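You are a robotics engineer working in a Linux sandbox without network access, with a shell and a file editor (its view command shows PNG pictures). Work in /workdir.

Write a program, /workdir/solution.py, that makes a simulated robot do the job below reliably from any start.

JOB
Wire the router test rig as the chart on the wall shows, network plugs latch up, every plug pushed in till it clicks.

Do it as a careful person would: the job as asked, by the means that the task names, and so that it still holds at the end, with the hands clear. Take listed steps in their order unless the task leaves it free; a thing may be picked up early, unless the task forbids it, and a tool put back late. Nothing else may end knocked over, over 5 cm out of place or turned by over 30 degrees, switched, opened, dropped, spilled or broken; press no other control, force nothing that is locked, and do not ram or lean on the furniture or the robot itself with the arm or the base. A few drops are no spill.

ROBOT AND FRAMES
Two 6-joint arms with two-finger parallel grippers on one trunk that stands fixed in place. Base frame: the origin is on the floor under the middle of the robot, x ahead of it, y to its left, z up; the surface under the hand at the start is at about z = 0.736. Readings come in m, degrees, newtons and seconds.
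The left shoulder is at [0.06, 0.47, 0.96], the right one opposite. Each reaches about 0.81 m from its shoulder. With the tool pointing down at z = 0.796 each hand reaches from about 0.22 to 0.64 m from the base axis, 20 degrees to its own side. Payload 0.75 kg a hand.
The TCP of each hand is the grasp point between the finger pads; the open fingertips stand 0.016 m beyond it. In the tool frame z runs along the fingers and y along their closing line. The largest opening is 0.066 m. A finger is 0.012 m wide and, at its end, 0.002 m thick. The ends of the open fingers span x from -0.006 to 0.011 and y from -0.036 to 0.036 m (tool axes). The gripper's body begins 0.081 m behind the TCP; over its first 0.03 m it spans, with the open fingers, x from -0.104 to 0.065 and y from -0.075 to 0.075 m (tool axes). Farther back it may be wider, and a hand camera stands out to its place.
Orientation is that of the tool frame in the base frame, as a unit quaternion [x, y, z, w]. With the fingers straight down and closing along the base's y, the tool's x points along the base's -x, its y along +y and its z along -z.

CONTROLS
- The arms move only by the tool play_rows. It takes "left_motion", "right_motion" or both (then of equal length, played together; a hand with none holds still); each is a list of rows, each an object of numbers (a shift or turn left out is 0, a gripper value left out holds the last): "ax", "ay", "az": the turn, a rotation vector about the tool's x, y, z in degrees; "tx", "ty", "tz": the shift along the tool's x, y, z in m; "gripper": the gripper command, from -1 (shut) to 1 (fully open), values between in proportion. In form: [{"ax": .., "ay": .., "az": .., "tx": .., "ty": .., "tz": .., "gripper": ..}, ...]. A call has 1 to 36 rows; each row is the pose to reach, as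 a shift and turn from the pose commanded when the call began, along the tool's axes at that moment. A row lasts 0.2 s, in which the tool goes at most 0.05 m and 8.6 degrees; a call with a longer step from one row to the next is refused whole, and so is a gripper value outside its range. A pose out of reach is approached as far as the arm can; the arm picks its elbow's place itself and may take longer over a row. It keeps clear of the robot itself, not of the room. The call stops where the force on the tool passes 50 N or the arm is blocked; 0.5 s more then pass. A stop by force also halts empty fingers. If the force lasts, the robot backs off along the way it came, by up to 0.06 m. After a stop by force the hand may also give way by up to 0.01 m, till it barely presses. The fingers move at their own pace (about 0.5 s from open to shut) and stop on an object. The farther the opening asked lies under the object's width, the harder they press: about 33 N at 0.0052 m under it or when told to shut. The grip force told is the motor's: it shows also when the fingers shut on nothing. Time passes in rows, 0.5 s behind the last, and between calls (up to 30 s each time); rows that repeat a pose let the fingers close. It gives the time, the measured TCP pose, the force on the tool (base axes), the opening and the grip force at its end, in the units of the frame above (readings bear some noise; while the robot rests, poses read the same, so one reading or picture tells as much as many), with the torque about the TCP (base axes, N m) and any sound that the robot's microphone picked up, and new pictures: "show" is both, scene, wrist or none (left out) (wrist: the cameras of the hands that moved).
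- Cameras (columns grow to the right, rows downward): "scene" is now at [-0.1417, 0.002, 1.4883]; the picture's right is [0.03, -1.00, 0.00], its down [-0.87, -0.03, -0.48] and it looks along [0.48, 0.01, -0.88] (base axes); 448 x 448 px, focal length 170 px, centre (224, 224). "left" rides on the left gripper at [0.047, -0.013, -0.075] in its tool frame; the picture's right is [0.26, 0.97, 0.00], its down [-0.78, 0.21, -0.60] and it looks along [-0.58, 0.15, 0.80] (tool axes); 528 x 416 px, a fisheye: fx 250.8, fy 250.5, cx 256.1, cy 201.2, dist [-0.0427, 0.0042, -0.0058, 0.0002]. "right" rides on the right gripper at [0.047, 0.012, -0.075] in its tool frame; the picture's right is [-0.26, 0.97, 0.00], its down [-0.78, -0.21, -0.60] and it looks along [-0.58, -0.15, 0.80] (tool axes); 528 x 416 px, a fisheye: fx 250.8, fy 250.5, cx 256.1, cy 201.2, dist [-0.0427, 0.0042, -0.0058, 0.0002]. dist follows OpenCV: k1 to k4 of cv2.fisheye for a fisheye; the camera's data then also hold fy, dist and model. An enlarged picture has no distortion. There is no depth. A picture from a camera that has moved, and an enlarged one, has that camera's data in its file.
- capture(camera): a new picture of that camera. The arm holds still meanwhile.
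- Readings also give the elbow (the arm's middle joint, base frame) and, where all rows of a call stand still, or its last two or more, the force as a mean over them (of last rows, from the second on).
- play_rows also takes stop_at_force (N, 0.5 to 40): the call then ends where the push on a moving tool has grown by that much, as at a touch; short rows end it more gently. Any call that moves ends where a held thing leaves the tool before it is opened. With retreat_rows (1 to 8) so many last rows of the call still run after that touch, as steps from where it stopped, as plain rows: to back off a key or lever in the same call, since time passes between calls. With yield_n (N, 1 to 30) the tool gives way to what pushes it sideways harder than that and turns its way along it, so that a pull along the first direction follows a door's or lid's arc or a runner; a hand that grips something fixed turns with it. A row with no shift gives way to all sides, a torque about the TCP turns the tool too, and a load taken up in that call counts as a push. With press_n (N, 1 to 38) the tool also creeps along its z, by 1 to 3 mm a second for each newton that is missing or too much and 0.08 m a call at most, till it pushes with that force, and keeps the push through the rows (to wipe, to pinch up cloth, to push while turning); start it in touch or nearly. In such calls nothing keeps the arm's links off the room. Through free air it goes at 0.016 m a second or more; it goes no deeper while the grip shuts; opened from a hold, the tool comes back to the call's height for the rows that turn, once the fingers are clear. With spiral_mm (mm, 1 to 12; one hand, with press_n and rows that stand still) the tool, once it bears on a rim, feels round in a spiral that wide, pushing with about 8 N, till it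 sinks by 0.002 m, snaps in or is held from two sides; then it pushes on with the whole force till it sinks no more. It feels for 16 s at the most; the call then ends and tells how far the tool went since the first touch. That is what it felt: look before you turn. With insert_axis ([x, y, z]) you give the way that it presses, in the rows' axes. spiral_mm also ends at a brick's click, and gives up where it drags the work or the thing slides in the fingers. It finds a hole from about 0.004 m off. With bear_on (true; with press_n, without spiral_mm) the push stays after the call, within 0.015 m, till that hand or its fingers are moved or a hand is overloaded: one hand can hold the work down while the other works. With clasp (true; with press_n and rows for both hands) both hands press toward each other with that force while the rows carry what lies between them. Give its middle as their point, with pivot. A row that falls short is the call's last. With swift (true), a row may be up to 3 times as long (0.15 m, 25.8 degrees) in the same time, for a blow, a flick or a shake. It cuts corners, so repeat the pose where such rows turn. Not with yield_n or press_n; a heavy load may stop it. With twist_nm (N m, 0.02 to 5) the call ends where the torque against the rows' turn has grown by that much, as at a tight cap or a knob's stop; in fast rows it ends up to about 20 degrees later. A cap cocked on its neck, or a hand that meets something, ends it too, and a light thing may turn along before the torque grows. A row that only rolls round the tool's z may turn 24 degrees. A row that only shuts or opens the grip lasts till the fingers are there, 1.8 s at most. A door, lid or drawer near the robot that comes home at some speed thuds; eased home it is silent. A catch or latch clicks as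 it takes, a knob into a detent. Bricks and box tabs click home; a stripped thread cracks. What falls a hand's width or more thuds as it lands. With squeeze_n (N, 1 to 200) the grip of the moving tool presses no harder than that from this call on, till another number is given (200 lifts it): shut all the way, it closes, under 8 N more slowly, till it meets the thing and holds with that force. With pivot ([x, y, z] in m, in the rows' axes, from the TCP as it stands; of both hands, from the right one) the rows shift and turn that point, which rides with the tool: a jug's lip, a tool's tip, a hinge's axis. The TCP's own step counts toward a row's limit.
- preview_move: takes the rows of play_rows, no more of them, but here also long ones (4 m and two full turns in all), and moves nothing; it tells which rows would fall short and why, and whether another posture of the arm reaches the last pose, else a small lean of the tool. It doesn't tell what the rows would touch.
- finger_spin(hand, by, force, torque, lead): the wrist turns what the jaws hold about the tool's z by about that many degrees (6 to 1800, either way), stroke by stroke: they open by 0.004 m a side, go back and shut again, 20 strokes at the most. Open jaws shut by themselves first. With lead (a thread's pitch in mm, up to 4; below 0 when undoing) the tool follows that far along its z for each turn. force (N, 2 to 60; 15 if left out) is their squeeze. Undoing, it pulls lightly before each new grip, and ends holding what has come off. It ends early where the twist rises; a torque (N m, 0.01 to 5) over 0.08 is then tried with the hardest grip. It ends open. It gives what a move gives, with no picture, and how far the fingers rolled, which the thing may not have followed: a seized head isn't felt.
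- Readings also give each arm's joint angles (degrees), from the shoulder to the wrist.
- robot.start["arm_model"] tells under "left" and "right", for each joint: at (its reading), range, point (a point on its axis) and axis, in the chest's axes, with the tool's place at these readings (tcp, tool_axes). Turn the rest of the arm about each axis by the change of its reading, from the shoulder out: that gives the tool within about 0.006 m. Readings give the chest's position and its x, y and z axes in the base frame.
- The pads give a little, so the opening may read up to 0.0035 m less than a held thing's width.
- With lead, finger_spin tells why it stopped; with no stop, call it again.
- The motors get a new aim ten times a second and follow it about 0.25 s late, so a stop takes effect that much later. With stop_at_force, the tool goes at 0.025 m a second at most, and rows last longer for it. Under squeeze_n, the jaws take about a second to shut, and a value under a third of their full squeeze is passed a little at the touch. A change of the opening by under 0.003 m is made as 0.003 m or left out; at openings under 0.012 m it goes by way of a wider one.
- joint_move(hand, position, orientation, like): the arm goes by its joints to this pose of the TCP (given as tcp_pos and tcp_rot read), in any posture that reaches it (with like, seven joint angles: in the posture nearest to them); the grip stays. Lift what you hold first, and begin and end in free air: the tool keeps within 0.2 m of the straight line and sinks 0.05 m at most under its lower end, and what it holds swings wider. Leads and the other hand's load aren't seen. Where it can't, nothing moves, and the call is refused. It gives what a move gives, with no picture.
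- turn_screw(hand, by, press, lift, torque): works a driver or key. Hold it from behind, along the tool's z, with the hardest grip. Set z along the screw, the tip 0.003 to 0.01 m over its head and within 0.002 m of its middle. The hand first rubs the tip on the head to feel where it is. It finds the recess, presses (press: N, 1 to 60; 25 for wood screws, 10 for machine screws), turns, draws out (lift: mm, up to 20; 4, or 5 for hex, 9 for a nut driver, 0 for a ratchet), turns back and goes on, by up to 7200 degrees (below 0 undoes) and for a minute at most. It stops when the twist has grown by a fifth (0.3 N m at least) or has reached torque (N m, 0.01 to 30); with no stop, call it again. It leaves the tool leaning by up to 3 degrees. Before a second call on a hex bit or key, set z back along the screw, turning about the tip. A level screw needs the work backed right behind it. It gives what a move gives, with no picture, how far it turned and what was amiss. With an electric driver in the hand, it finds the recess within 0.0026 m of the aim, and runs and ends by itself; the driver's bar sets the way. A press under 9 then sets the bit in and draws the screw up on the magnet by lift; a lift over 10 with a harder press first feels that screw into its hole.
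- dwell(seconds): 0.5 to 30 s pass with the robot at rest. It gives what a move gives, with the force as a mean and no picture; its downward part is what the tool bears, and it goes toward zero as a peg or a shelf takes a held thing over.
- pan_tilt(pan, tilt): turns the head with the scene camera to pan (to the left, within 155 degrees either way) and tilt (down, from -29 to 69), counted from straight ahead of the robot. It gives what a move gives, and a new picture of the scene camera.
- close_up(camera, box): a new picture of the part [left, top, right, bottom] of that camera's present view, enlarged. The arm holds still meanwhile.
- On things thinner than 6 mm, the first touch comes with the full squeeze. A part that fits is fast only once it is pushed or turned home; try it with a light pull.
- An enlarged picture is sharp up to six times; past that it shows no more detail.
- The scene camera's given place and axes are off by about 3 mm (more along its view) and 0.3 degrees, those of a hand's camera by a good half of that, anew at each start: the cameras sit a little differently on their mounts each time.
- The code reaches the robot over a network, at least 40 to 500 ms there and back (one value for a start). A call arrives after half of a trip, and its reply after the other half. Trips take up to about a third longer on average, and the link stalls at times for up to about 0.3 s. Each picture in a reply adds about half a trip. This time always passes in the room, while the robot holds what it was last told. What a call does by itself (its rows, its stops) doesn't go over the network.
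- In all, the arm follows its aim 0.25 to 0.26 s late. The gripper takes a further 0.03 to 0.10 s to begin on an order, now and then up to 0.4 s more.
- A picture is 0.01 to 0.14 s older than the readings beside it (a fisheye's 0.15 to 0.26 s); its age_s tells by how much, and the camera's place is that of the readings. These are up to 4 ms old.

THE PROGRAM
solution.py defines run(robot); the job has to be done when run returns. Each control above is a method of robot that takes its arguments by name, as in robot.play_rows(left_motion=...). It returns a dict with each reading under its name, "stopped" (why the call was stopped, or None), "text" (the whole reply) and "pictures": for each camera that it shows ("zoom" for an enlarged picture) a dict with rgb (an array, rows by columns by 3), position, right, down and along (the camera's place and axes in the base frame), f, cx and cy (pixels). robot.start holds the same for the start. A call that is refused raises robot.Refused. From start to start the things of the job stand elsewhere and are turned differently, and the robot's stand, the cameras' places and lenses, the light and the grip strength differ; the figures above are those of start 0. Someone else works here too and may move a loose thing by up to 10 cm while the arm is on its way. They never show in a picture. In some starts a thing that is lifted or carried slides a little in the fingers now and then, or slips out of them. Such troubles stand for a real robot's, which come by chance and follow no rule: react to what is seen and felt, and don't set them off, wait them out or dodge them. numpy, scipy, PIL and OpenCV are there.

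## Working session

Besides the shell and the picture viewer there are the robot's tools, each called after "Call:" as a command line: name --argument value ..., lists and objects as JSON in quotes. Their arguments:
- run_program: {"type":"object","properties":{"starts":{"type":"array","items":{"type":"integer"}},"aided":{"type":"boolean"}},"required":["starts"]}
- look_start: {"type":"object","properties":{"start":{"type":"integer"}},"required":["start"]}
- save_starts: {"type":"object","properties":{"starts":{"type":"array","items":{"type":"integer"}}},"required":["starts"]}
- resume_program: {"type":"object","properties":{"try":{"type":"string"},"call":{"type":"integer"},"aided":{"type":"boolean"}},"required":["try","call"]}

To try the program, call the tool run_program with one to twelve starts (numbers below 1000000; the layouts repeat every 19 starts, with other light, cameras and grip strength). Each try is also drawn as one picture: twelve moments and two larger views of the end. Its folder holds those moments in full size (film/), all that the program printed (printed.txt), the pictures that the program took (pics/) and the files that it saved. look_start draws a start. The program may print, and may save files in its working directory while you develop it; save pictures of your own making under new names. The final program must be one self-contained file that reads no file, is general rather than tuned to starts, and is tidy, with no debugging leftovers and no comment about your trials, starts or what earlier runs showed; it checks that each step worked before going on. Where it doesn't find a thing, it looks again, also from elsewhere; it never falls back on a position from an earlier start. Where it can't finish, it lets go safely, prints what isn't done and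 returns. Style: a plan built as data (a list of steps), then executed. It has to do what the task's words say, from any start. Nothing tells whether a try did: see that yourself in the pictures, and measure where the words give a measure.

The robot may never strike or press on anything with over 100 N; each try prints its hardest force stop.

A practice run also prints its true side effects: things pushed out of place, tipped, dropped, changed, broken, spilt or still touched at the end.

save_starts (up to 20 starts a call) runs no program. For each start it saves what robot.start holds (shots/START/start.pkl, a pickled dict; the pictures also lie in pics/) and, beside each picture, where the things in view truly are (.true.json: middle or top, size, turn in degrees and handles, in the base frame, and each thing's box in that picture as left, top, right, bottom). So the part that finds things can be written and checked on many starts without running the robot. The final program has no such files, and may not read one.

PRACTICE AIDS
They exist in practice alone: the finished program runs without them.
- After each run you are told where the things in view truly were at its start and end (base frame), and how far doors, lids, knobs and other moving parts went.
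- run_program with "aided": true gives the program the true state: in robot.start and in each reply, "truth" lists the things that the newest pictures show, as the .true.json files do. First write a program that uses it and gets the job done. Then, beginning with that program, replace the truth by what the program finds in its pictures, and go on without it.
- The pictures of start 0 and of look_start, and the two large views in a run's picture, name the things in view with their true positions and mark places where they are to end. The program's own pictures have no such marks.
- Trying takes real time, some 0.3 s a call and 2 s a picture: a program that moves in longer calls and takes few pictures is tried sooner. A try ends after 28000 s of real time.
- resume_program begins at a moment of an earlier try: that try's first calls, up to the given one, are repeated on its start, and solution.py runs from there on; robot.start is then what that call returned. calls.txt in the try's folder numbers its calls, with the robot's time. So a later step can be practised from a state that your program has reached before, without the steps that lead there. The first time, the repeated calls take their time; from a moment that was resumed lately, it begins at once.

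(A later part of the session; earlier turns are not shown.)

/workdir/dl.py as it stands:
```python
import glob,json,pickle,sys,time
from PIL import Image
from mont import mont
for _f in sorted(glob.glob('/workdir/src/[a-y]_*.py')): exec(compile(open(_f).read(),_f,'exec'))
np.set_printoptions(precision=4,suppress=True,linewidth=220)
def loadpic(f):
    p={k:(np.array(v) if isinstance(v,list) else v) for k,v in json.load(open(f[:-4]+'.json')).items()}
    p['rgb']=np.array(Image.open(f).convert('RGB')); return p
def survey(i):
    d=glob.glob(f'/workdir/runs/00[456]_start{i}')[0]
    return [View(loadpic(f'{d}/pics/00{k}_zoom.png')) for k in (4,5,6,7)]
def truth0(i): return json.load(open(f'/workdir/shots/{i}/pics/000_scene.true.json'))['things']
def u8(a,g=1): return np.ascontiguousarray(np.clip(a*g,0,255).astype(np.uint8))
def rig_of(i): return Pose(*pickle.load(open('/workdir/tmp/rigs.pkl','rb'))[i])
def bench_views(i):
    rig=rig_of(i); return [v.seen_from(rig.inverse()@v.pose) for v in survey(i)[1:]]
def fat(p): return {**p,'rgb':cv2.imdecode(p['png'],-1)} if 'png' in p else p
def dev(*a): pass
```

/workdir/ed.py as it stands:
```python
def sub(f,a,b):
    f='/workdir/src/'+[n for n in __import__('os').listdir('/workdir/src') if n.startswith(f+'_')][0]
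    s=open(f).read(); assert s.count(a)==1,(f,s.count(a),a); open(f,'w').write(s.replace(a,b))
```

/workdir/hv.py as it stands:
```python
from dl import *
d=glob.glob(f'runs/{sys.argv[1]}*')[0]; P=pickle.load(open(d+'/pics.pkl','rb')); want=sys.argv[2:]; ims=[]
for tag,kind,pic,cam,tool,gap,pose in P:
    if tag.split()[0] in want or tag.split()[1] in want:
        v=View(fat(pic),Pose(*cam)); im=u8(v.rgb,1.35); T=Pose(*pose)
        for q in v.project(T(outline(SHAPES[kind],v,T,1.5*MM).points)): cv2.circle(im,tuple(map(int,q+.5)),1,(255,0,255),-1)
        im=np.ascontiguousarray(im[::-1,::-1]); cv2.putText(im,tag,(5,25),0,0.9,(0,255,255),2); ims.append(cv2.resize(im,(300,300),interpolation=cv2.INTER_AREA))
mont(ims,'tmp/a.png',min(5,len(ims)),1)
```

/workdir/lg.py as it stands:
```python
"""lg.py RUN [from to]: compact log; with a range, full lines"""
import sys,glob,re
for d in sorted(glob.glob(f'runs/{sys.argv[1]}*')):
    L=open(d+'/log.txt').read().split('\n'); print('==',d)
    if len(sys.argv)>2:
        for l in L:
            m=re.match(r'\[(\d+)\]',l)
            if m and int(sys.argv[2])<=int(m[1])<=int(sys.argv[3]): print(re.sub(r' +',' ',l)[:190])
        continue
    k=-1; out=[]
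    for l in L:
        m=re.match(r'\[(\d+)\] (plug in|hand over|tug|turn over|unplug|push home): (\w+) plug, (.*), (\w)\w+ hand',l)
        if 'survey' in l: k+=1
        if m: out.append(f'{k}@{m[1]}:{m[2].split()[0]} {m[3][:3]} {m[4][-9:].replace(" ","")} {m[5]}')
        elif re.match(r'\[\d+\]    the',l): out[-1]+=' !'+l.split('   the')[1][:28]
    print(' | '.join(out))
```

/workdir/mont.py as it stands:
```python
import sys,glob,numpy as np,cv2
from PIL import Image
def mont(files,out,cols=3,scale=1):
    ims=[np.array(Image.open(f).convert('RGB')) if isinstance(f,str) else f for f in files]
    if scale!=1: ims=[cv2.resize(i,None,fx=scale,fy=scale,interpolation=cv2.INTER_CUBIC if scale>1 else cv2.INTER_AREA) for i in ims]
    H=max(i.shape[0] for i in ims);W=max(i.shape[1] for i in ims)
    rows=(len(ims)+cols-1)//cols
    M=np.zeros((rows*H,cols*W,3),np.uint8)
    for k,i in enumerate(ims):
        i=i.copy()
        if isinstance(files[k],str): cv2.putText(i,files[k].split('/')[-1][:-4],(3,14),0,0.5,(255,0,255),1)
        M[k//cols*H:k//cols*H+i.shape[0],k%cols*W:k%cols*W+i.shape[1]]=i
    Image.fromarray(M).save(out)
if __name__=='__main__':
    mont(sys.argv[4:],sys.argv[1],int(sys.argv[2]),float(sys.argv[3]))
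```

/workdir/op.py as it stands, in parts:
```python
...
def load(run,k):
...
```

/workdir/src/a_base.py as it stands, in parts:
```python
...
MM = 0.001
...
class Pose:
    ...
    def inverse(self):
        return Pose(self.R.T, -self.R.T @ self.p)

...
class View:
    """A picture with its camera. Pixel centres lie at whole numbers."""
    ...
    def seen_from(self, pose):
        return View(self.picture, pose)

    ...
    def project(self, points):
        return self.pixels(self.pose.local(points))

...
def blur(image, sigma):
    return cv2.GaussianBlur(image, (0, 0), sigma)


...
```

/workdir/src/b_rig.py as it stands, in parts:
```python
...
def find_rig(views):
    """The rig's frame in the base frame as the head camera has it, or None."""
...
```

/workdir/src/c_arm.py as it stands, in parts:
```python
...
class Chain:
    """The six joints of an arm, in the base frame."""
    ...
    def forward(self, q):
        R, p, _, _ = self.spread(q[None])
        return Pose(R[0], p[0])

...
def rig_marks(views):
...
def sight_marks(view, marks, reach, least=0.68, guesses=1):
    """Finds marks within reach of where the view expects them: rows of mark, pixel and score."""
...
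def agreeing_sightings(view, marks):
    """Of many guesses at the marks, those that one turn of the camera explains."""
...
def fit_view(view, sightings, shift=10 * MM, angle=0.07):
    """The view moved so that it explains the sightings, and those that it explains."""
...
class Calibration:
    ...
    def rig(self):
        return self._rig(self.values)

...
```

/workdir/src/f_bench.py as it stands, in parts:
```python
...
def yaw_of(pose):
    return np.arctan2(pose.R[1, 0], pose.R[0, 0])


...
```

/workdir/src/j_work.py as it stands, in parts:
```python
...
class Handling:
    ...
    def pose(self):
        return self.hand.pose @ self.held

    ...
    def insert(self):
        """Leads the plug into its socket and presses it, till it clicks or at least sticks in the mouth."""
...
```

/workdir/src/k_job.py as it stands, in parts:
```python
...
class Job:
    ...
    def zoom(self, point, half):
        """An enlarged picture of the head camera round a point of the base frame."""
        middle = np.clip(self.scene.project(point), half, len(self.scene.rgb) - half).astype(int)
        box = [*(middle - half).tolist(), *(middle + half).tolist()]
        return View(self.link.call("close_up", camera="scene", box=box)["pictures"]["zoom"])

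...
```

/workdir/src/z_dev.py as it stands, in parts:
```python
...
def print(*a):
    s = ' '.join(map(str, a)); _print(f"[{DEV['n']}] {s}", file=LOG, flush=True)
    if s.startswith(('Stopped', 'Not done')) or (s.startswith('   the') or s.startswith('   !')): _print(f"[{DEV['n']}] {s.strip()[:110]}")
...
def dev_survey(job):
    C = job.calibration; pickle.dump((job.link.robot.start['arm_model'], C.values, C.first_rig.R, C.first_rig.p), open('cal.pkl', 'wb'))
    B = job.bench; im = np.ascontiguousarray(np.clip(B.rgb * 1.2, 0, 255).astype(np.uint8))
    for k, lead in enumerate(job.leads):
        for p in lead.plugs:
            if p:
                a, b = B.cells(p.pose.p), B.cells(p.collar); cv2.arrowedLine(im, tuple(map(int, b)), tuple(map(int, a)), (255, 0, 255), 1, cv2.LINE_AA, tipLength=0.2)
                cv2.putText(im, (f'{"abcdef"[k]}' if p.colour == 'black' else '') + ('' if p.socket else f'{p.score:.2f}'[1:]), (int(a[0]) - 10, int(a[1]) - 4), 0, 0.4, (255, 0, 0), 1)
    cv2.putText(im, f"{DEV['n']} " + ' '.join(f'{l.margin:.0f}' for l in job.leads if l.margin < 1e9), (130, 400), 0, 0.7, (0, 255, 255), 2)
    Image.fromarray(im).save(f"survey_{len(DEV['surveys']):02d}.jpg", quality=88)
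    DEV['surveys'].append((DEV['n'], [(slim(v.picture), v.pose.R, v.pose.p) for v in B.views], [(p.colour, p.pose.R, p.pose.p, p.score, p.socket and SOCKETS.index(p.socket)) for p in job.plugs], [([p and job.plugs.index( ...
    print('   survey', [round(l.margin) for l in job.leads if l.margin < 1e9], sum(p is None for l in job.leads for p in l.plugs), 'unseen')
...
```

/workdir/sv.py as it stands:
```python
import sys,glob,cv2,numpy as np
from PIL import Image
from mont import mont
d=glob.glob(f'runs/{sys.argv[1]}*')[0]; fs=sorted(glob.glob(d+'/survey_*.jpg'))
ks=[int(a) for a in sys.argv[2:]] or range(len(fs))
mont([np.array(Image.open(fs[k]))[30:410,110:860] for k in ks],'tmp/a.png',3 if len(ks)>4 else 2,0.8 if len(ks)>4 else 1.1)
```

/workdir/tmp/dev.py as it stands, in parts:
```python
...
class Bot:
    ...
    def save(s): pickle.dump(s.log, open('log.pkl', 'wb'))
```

View /workdir/tmp/a.png

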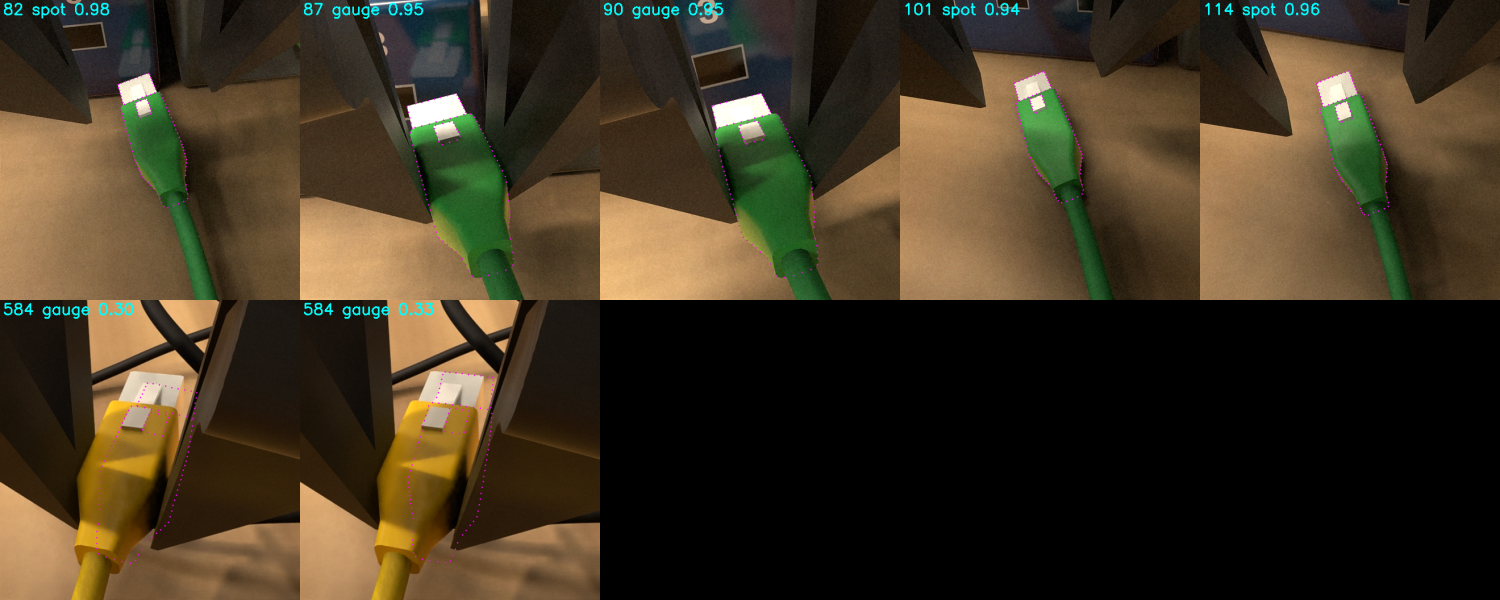

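```bash
cd /workdir && python3 lg.py 019_start5 565 590 | cut -c1-150 | tail -12; grep -h "stop stopped" runs/019_start5/log.txt | cut -c100-400; python3 lg.py 019_start7 361 452 | cut -c1-130; python3 hv.py 019_start5 558 564 579 580; cp tmp/a.png tmp/b.png; python3 hv.py 019_start7 383 385 394 393 440; python3 -c "
from PIL import Image
a,b=Image.open('tmp/b.png'),Image.open('tmp/a.png'); c=Image.new('RGB',(max(a.width,b.width),a.height+b.height)); c.paste(a,(0,0)); c.paste(b,(0,a.height)); c.save('tmp/a.png')"
```

```text
[571] heard pop
[576] survey [69, 36, 36] 0 unseen
[576] plug in: yellow plug, router LAN 2, left hand
[576] at [-121.6 23.7 6.3] [65.4 -1. -0.4] tilt 12 skew 0 grip 26 open 21 [(4, 'p', -0.3)] 
[579] spot [-125.8 22.8 8. ] [67.8 1.1 -6.5] share 0.53 gap 29.0
[581] low [-0.3 0.1 -0.6] force [-7.1 13.1 6.6]
[582] shut [-0.2 0. -0.6] gap 13.5
[584] gauge [-130. 27.9 28.2] [66.8 1.9 -0.8] share 0.30 gap 13.5
[584] gauge [-130.2 31.6 29.8] [71.4 -7.6 -2.6] share 0.33 gap 13.5
[584] the plug can't be made out in the fingers
[589] heard thud
[590] Stopped: too many moves have failed
readings are from after the stop); the commanded pose is now the measured one
 readings are from after the stop); the commanded pose is now the measured one
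readings are from after the stop); the commanded pose is now the measured one
readings are from after the stop); the commanded pose is now the measured one
== runs/019_start7
[361] survey [39, 39, 7] 0 unseen
[361] plug in: black plug, power unit 5 V, right hand
[361] at [-29. -85.1 4.8] [-17.9 1.6 0. ] tilt 18 skew 0 grip 26 open 18 [(8, 'p', 2.7)] back out
[363] spot [-26.1 -85.9 2.8] [-18.4 0.8 0.1] share 0.55 gap 25.5
[365] low [ 0.6 0.9 -1.2] force [-7.4 -7. 6.2]
[366] shut [ 0.3 -1.3 -1.3] gap 10.1
[369] gauge [-52. -79.1 29.7] [-17.8 -0.2 -0.6] share 0.78 gap 10.1
[372] gauge [-19.3 -36.1 27.7] [-0.7 0. 0.2] share 0.76 gap 10.1
[372] socket 0.70 [0.3 0.5]
[372] held [-24.3 1.2 20.2] room 9.6
[379] press [ 1.4 0.3 -0.2] -> [ 8.7 1.3 -5.1] None 
[380] press [ 8.7 1.3 -5.1] -> [ 9.5 1. -4.9] None 
[381] press [ 9.5 1. -4.9] -> [ 9.3 1.3 -4.8] None ): the arm was blocked; the commanded pose
[382] gauge [ 7. -35.2 28.3] [ 5. -8.9 3.1] share 0.78 gap 9.5
[385] seat [-3.6 0.3 0.2] [ 1.9 -1.1 -0. ] share 0.80 8
[385] the plug is not fully in power unit 5 V
[391] survey [39, 39, 90] 0 unseen
[391] push home: black plug, power unit 5 V, right hand
[391] at [ 5.4 -35.7 28.2] [ 1.9 -1.1 -0. ] tilt 25 skew 0 grip 24 open 24 [(8, 'p', -11.9)] 
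[394] seat [-3.5 0.3 -0. ] [ 1.7 -1. 0.3] share 0.74 8
[399] low [-1.7 -0.3 0. ] force [-0.5 0.2 3.1]
[400] shut [-1.3 0.1 0.1] gap 9.8
[402] press [ 5.5 -0.1 0.2] -> [ 6.9 -0.2 -3. ] None 
[403] press [ 6.9 -0.2 -3. ] -> [ 7.4 -0.2 -3.1] None 
[404] press [ 7.4 -0.2 -3.1] -> [ 7.8 -0.3 -3.3] None 
[407] seat [ 2.4 -2. -0. ] [0.5 0.1 0. ] share 0.16 8
[407] seat [ 7.4 -1.6 -0.8] [0.8 8.8 0.1] share 0.29 8
[407] socket 0.62 [0.1 0.5]
[409] stop stopped in row 3 (right hand): the force on the tool passed its limit at 50 N (the readings are from after the stop); t
[415] survey [39, 39, 115] 0 unseen
[417] seat [ 0.4 -0.7 -0. ] [ 0.2 -0.5 0.1] share 0.85 0
[419] seat [ 1.3 -0.6 -0.3] [-0.4 -0.1 -0.1] share 0.64 1
[421] seat [ 0.8 -0.6 -0. ] [-0.5 0.1 0.7] share 0.80 2
[423] seat [ 0.1 -0.2 0.3] [1.1 0. 0.2] share 0.77 4
[425] seat [ 1.4 -0.8 -0.1] [-0.4 -0.3 0. ] share 0.82 5
[427] seat [ 0.5 -0.7 0.1] [-0.1 0.6 -0.1] share 0.74 6
[432] seat [0.4 0.8 0.7] [ 0.1 -0.3 1.3] share 0.91 13
[434] seat [0.1 0.6 0.6] [ 0.3 0.2 -0.6] share 0.95 12
[436] seat [0.1 0.2 0.6] [-1.7 0.1 0.8] share 0.85 10
[438] seat [ 0.8 -0.1 -0.3] [-0.5 0.8 -0.1] share 0.62 9
[440] seat [-2.5 0. 0.1] [ 1. -0.2 0. ] share 0.19 8
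[440] seat [-7.7 -1. -4. ] [-1.6 11.2 -0.2] share 0.21 8
[440] socket 0.87 [0.4 0.3]
[440] the plug is not in power unit 5 V
[442] seat [ 1.2 0.3 -0.2] [0.1 1. 0. ] share 0.83 7
[448] survey [39, 39, 4] 0 unseen
[452] survey [39, 39, 25] 0 unseen
[452] plug in: black plug, power unit 5 V, right hand
[452] at [ -3.4 -50.9 4.4] [-1. 2.6 -0.1] tilt 25 skew 0 grip 20 open 25 [(8, 'p', -1.5)] 
```

View /workdir/tmp/a.png

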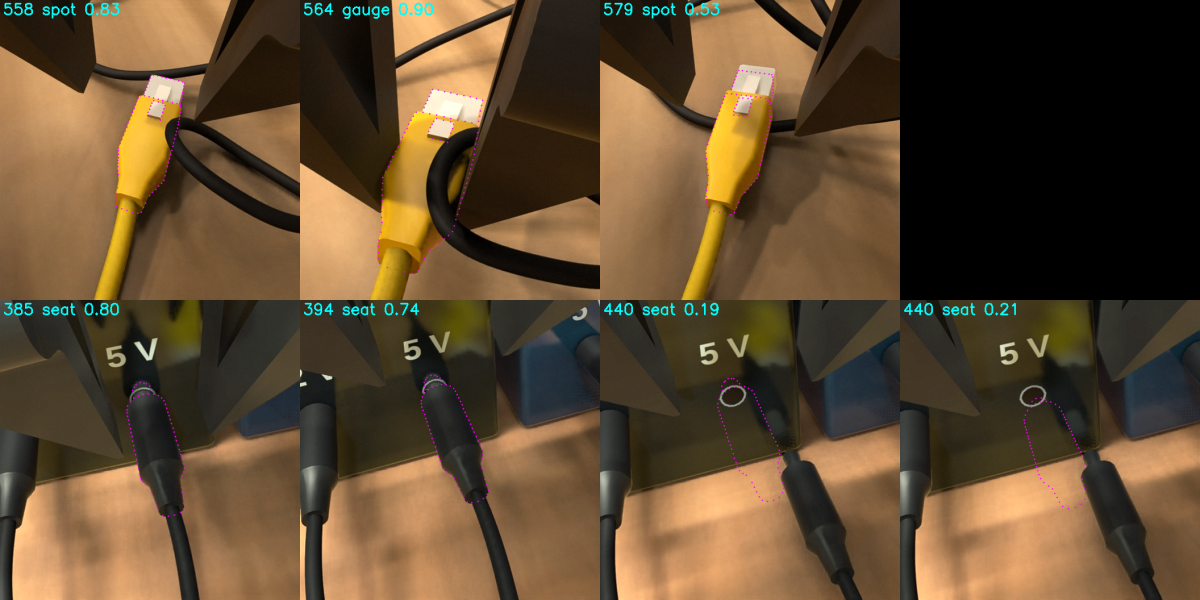

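```bash
cd /workdir && cat > both.sh <<'E'
#!/bin/sh
# both.sh RUN "survey ks" "hand calls"
cd /workdir; python3 sv.py $1 $2; cp tmp/a.png tmp/b.png; python3 hv.py $1 $3; python3 -c "
from PIL import Image
a,b=Image.open('tmp/b.png'),Image.open('tmp/a.png'); c=Image.new('RGB',(max(a.width,b.width),a.height+b.height)); c.paste(a,(0,0)); c.paste(b,(0,a.height)); c.save('tmp/a.png')"
E
chmod +x both.sh; sed -i 's/3 if len(ks)>4 else 2,0.8 if len(ks)>4 else 1.1/3 if len(ks)>2 else 2,0.7 if len(ks)>2 else 1.0/; s/\[30:410,110:860\]/[30:385,110:860]/' sv.py; sed -i 's/(130, 400)/(130, 378)/' src/z_dev.py; ./both.sh 019_start7 "0 8 10 11 12 13" "363 369 372 382 407"; python3 -c "
from PIL import Image; import glob
fs=sorted(glob.glob('runs/019_start4/pics/*right.png')); print(fs)
from mont import mont; import numpy as np
mont([np.array(Image.open(f).convert('RGB'))[::-1,::-1] for f in fs[-3:]],'tmp/c.png',3,0.8)"
```

```text
['runs/019_start4/pics/000_right.png', 'runs/019_start4/pics/035_right.png', 'runs/019_start4/pics/037_right.png']
```

View /workdir/tmp/a.png

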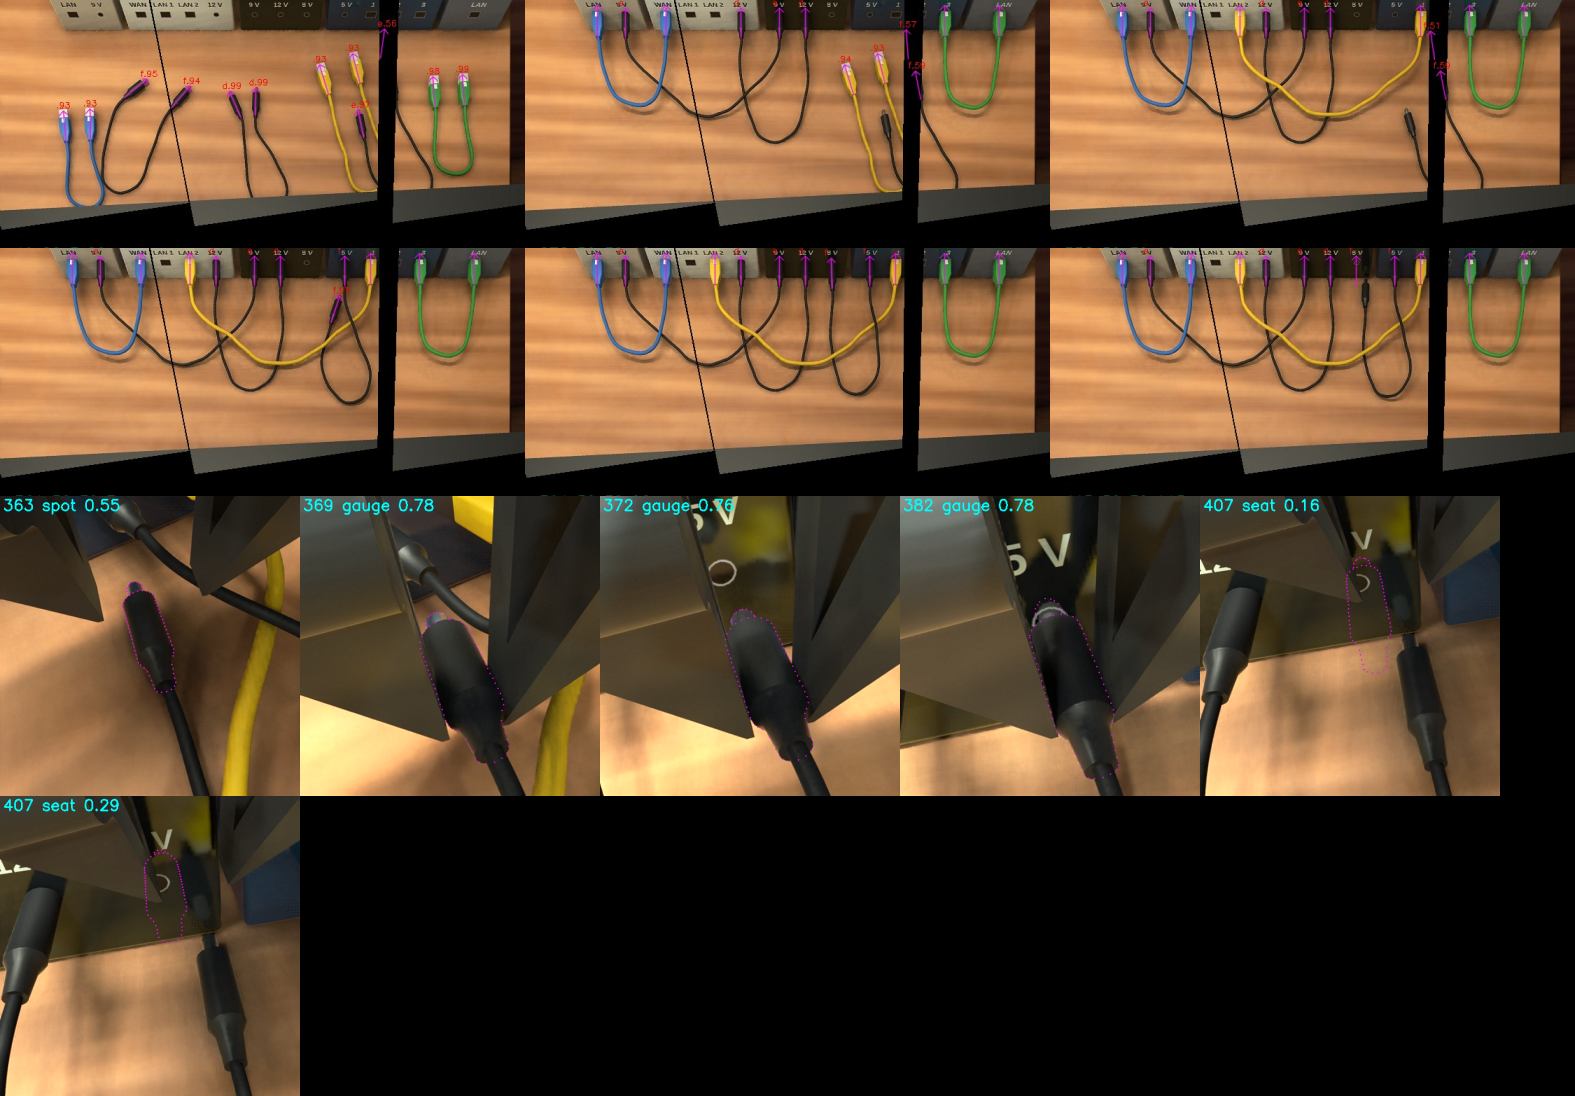

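View /workdir/tmp/c.png

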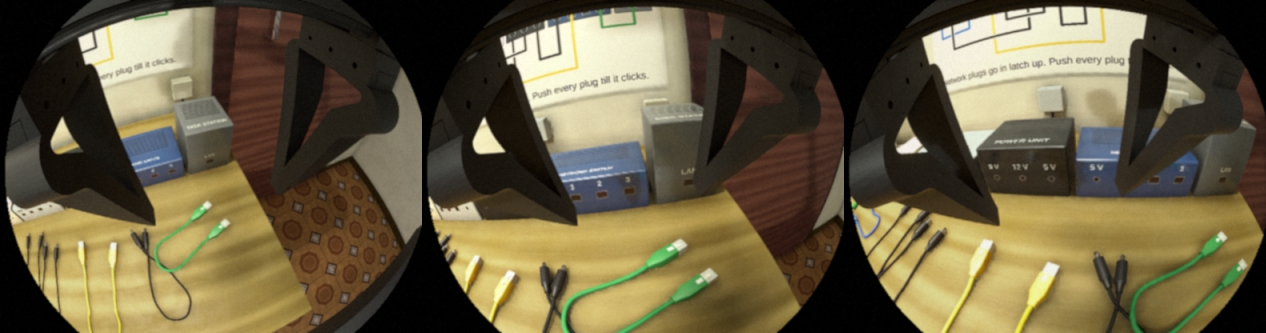

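```bash
cd /workdir && cat > tmp/n1.py <<'E'
import sys; sys.path.insert(0,'/workdir')
from dl import *
np.set_printoptions(precision=1)
d=glob.glob(f'runs/{sys.argv[1]}*')[0]; N=pickle.load(open(d+'/notes.pkl','rb')); model=pickle.load(open(d+'/cal.pkl','rb'))[0]
for n,h,start,goal,q,aim,bias,way,k in N:
    if int(sys.argv[2])<=n<=int(sys.argv[3]):
        C=Chain(model[h],np.array([0,0,.96])); print(n,k,'miss mm',(C.forward(q).p-C.forward(goal).p)*1000,'deg',np.degrees(q-goal),'bias',np.degrees(bias))
E
python3 tmp/n1.py 019_start7 377 411; grep -E "^(379|380|381|40[2-9]|410) " runs/019_start7/calls.txt | tr '\n' ';'
cat > tmp/k1.py <<'E'
import sys; sys.path.insert(0,'/workdir')
from dl import *
d='runs/019_start4/pics/'; Zs=sorted(glob.glob(d+'*zoom.png'))[:3]; V=[View(loadpic(f)) for f in Zs]; rig=find_rig(V); print(rig.p,np.degrees(yaw_of(rig)),V[0].focal)
marks=rig_marks([v.seen_from(rig.inverse()@v.pose) for v in V]); ims=[]
for f in sorted(glob.glob(d+'*right.png'))[1:]:
    v=View(loadpic(f)); v=v.seen_from(rig.inverse()@v.pose); print(v.pose.p); im=u8(v.rgb)
    for m in marks: cv2.circle(im,tuple(map(int,v.project(m.centre))),2,(255,0,0) if m.socket else (255,0,255),-1)
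    S=sight_marks(v,marks,35*MM,0.55,3); A=agreeing_sightings(v,marks); print(len(S),len(A),[round(s[2],2) for s in A])
    for m,p,s in A: cv2.line(im,tuple(map(int,v.project(m.centre))),tuple(map(int,p)),(0,255,0),1)
    ims.append(im[::-1,::-1])
mont(ims,'tmp/a.png',2,1.4)
E
python3 tmp/k1.py
```

```text
377 1 miss mm [-0.1 -0.2  0.2] deg [ 0.1 -0.   0.  -0.3  0.1  0.1] bias [-0.1 -0.1  0.1 -0.  -0.1 -0.2]
378 1 miss mm [-1.6  0.3 -0.2] deg [ 0.2  0.   0.  -0.3  0.2  0.1] bias [-0.1 -0.1  0.1 -0.  -0.1 -0.2]
384 3 miss mm [ 1.2 -1.7 -3.5] deg [-0.2  0.2  0.3 -0.2 -0.7  0. ] bias [0. 0. 0. 0. 0. 0.]
386 2 miss mm [-0.1  0.5  0.5] deg [ 0.1  0.1 -0.2 -0.1  0.3  0. ] bias [ 0.2 -0.2 -0.3  0.2  0.6 -0. ]
387 15 miss mm [-0.7 -0.2 -2.1] deg [ 0.1  0.4  0.2 -0.2  0.3  0.4] bias [ 0.1 -0.2 -0.2  0.2  0.4 -0. ]
392 20 miss mm [ 3.  -2.7 -0.6] deg [-0.5  0.1 -0.   0.2 -0.1 -0.3] bias [0. 0. 0. 0. 0. 0.]
393 1 miss mm [ 1.8 -1.3  0.8] deg [-0.3 -0.1 -0.   0.1 -0.  -0.4] bias [ 0.  -0.   0.  -0.1  0.1  0.3]
395 1 miss mm [0.2 2.8 0.9] deg [ 0.2  0.3 -0.7  0.   0.4  0.1] bias [ 0.2 -0.   0.  -0.2  0.1  0.5]
396 1 miss mm [-1.5  0.9 -1.4] deg [ 0.2  0.2 -0.1  0.   0.1  0.3] bias [ 0.1 -0.1  0.4 -0.2 -0.1  0.4]
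397 1 miss mm [-1.5  0.8 -1.4] deg [ 0.2  0.2 -0.1  0.   0.1  0.3] bias [ 0.1 -0.2  0.4 -0.2 -0.1  0.3]
398 1 miss mm [-1.5  0.9 -1.3] deg [ 0.2  0.2 -0.1  0.   0.1  0.3] bias [ 0.1 -0.2  0.4 -0.2 -0.1  0.2]
399 4 miss mm [-1.8 -0.2  0. ] deg [ 0.1 -0.2  0.3  0.  -0.  -0.2] bias [ 0.1 -0.2  0.4 -0.2 -0.2  0.1]
401 1 miss mm [-0.2 -0.8  0.1] deg [-0.1 -0.5  1.  -0.5 -1.2  0.1] bias [ 0.1 -0.2  0.4 -0.2 -0.2  0.1]
406 3 miss mm [  5.1  -4.7 -10.3] deg [-1.5  1.2 -0.7  3.1 -0.6 -6.4] bias [ 0.1 -0.2  0.4 -0.2 -0.2  0.1]
408 3 miss mm [ 6.7 -7.  -9.6] deg [-1.5  1.3 -0.7  2.  -0.  -3.6] bias [ 0.1 -0.8  0.4 -1.7  0.1  3.2]
409 15 miss mm [ 223.2  395.6 -265.5] deg [ 53.5  78.  -38.9 -19.6 -50.9  61.5] bias [0. 0. 0. 0. 0. 0.]
410 2 miss mm [ 0.6 -0.8 -3.4] deg [-0.   0.6 -0.3 -0.3  0.3 -0.2] bias [0. 0. 0. 0. 0. 0.]
411 14 miss mm [0.2 0.8 0.1] deg [ 1.3  0.2 -0.1 -0.8  0.2  1.6] bias [ 0.  -0.5  0.3  0.2 -0.2  0.2]
379 787.0 s play_rows;380 804.5 s play_rows;381 814.4 s play_rows;402 869.2 s play_rows;403 886.3 s play_rows;404 903.3 s play_rows;405 905.2 s play_rows;406 907.0 s play_rows;407 907.4 s close_up;408 909.7 s play_rows;409 911.1 s play_rows;410 912.6 s play_rows;[0.5156 0.1222 0.7308] 3.844211155450848 [1368.1 1368.1]
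[-0.2043 -0.1992  0.1727]
9 5 [0.74, 0.6, 0.66, 0.58, 0.73]
[-0.1884 -0.0864  0.1721]
11 4 [0.68, 0.65, 0.66, 0.8]
```

View /workdir/tmp/a.png

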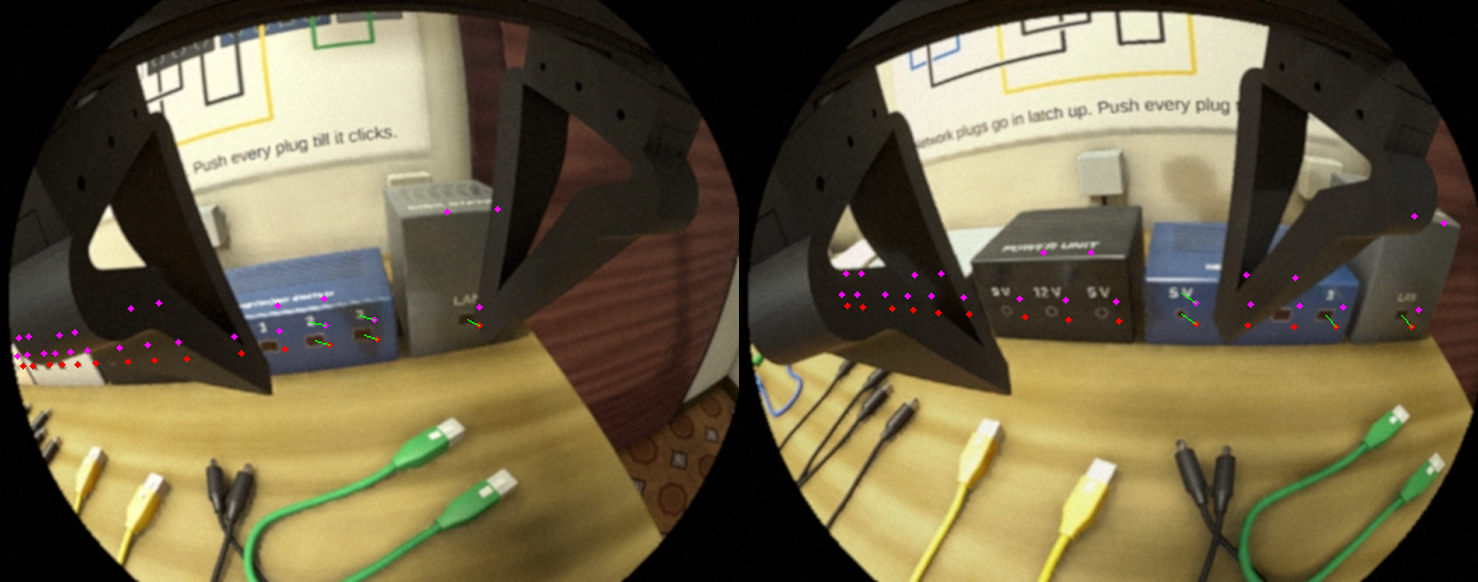

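```bash
cd /workdir
python3 - <<'E'
from dl import *
np.set_printoptions(precision=1)
N={r[0]:r for r in pickle.load(open('runs/019_start7/notes.pkl','rb'))}
print('q moved during presses',np.degrees(N[406][2]-N[401][4]),'miss after',np.degrees(N[406][4]-N[406][3]))
E
python3 - <<'E'
from ed import sub
sub('c','''        scores = cv2.matchTemplate(blur(image, 0.8), mark.template, cv2.TM_CCOEFF_NORMED)
''','''        scores = np.max([cv2.matchTemplate(blur(image, own), blur(mark.template, other), cv2.TM_CCOEFF_NORMED)
                         for own, other in ((0.8, 0.1), (0.8, 2.0), (2.0, 0.1))], 0)
''')
E
cat >> tmp/k1.py <<'E'
for f in sorted(glob.glob(d+'*right.png'))[1:]:
    v=View(loadpic(f)); v=v.seen_from(rig.inverse()@v.pose)
    rough,_=fit_view(v,agreeing_sightings(v,marks)); S=sight_marks(rough,marks,5*MM); _,G=fit_view(v,S); print(len(S),len(G),[round(s[2],2) for s in G])
E
python3 tmp/k1.py; grep -h latch runs/019_start*/log.txt | awk '{print $3}' | sort | tr '\n' ' '; grep -h " socket " runs/019_start*/log.txt | awk '{print $3}' | sort | tr '\n' ' '
```

```text
q moved during presses [-2.6  0.4 -1.4  3.4 -0.4 -6.9] miss after [-1.5  1.2 -0.7  3.1 -0.6 -6.4]
[0.5156 0.1222 0.7308] 3.844211155450848 [1368.1 1368.1]
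[-0.2043 -0.1992  0.1727]
14 7 [0.62, 0.96, 0.93, 0.9, 0.92, 0.87, 0.77]
[-0.1884 -0.0864  0.1721]
32 14 [0.75, 0.87, 0.87, 0.88, 0.86, 0.88, 0.88, 0.86, 0.95, 0.69, 0.91, 0.91, 0.95, 0.91]
6 6 [0.96, 0.93, 0.9, 0.91, 0.87, 0.78]
13 13 [0.87, 0.91, 0.89, 0.89, 0.89, 0.9, 0.87, 0.96, 0.72, 0.92, 0.9, 0.97, 0.92]
0.18 0.19 0.20 0.21 0.21 0.22 0.22 0.22 0.22 0.23 0.24 0.24 0.24 0.24 0.25 0.26 0.26 0.26 0.27 0.27 0.30 -1.00 -1.00 -1.00 0.49 0.54 0.58 0.60 0.61 0.62 0.68 0.69 0.70 0.72 0.74 0.76 0.78 0.80 0.80 0.82 0.85 0.86 0.87 0.87 0.87 0.87 0.87 0.89 0.89 0.91 0.91 0.93 0.94 0.94 0.94 0.95 0.95 0.95 0.95 0.95 0.96 0.97 0.98 
```

```bash
cd /workdir && wc -l src/* && cat build.sh && cat ed.py
```

```text
   162 src/a_base.py
   118 src/b_rig.py
   213 src/c_arm.py
   173 src/d_plug.py
   177 src/e_hand.py
   171 src/f_bench.py
    66 src/g_chart.py
   153 src/h_trace.py
   326 src/i_plan.py
   222 src/j_work.py
   211 src/k_job.py
    46 src/z_dev.py
  2038 total
#!/bin/sh
# ./build.sh [final | 'extra dev line']
cd /workdir
if [ "$1" = final ]; then cat src/[a-y]_*.py | grep -v '# DEV$' > solution.py; else (cat src/[a-y]_*.py src/z_dev.py; echo "DEV_SEATED = []"; echo "$1") > solution.py; fi
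python3 -m py_compile solution.py
def sub(f,a,b):
    f='/workdir/src/'+[n for n in __import__('os').listdir('/workdir/src') if n.startswith(f+'_')][0]
    s=open(f).read(); assert s.count(a)==1,(f,s.count(a),a); open(f,'w').write(s.replace(a,b))
```

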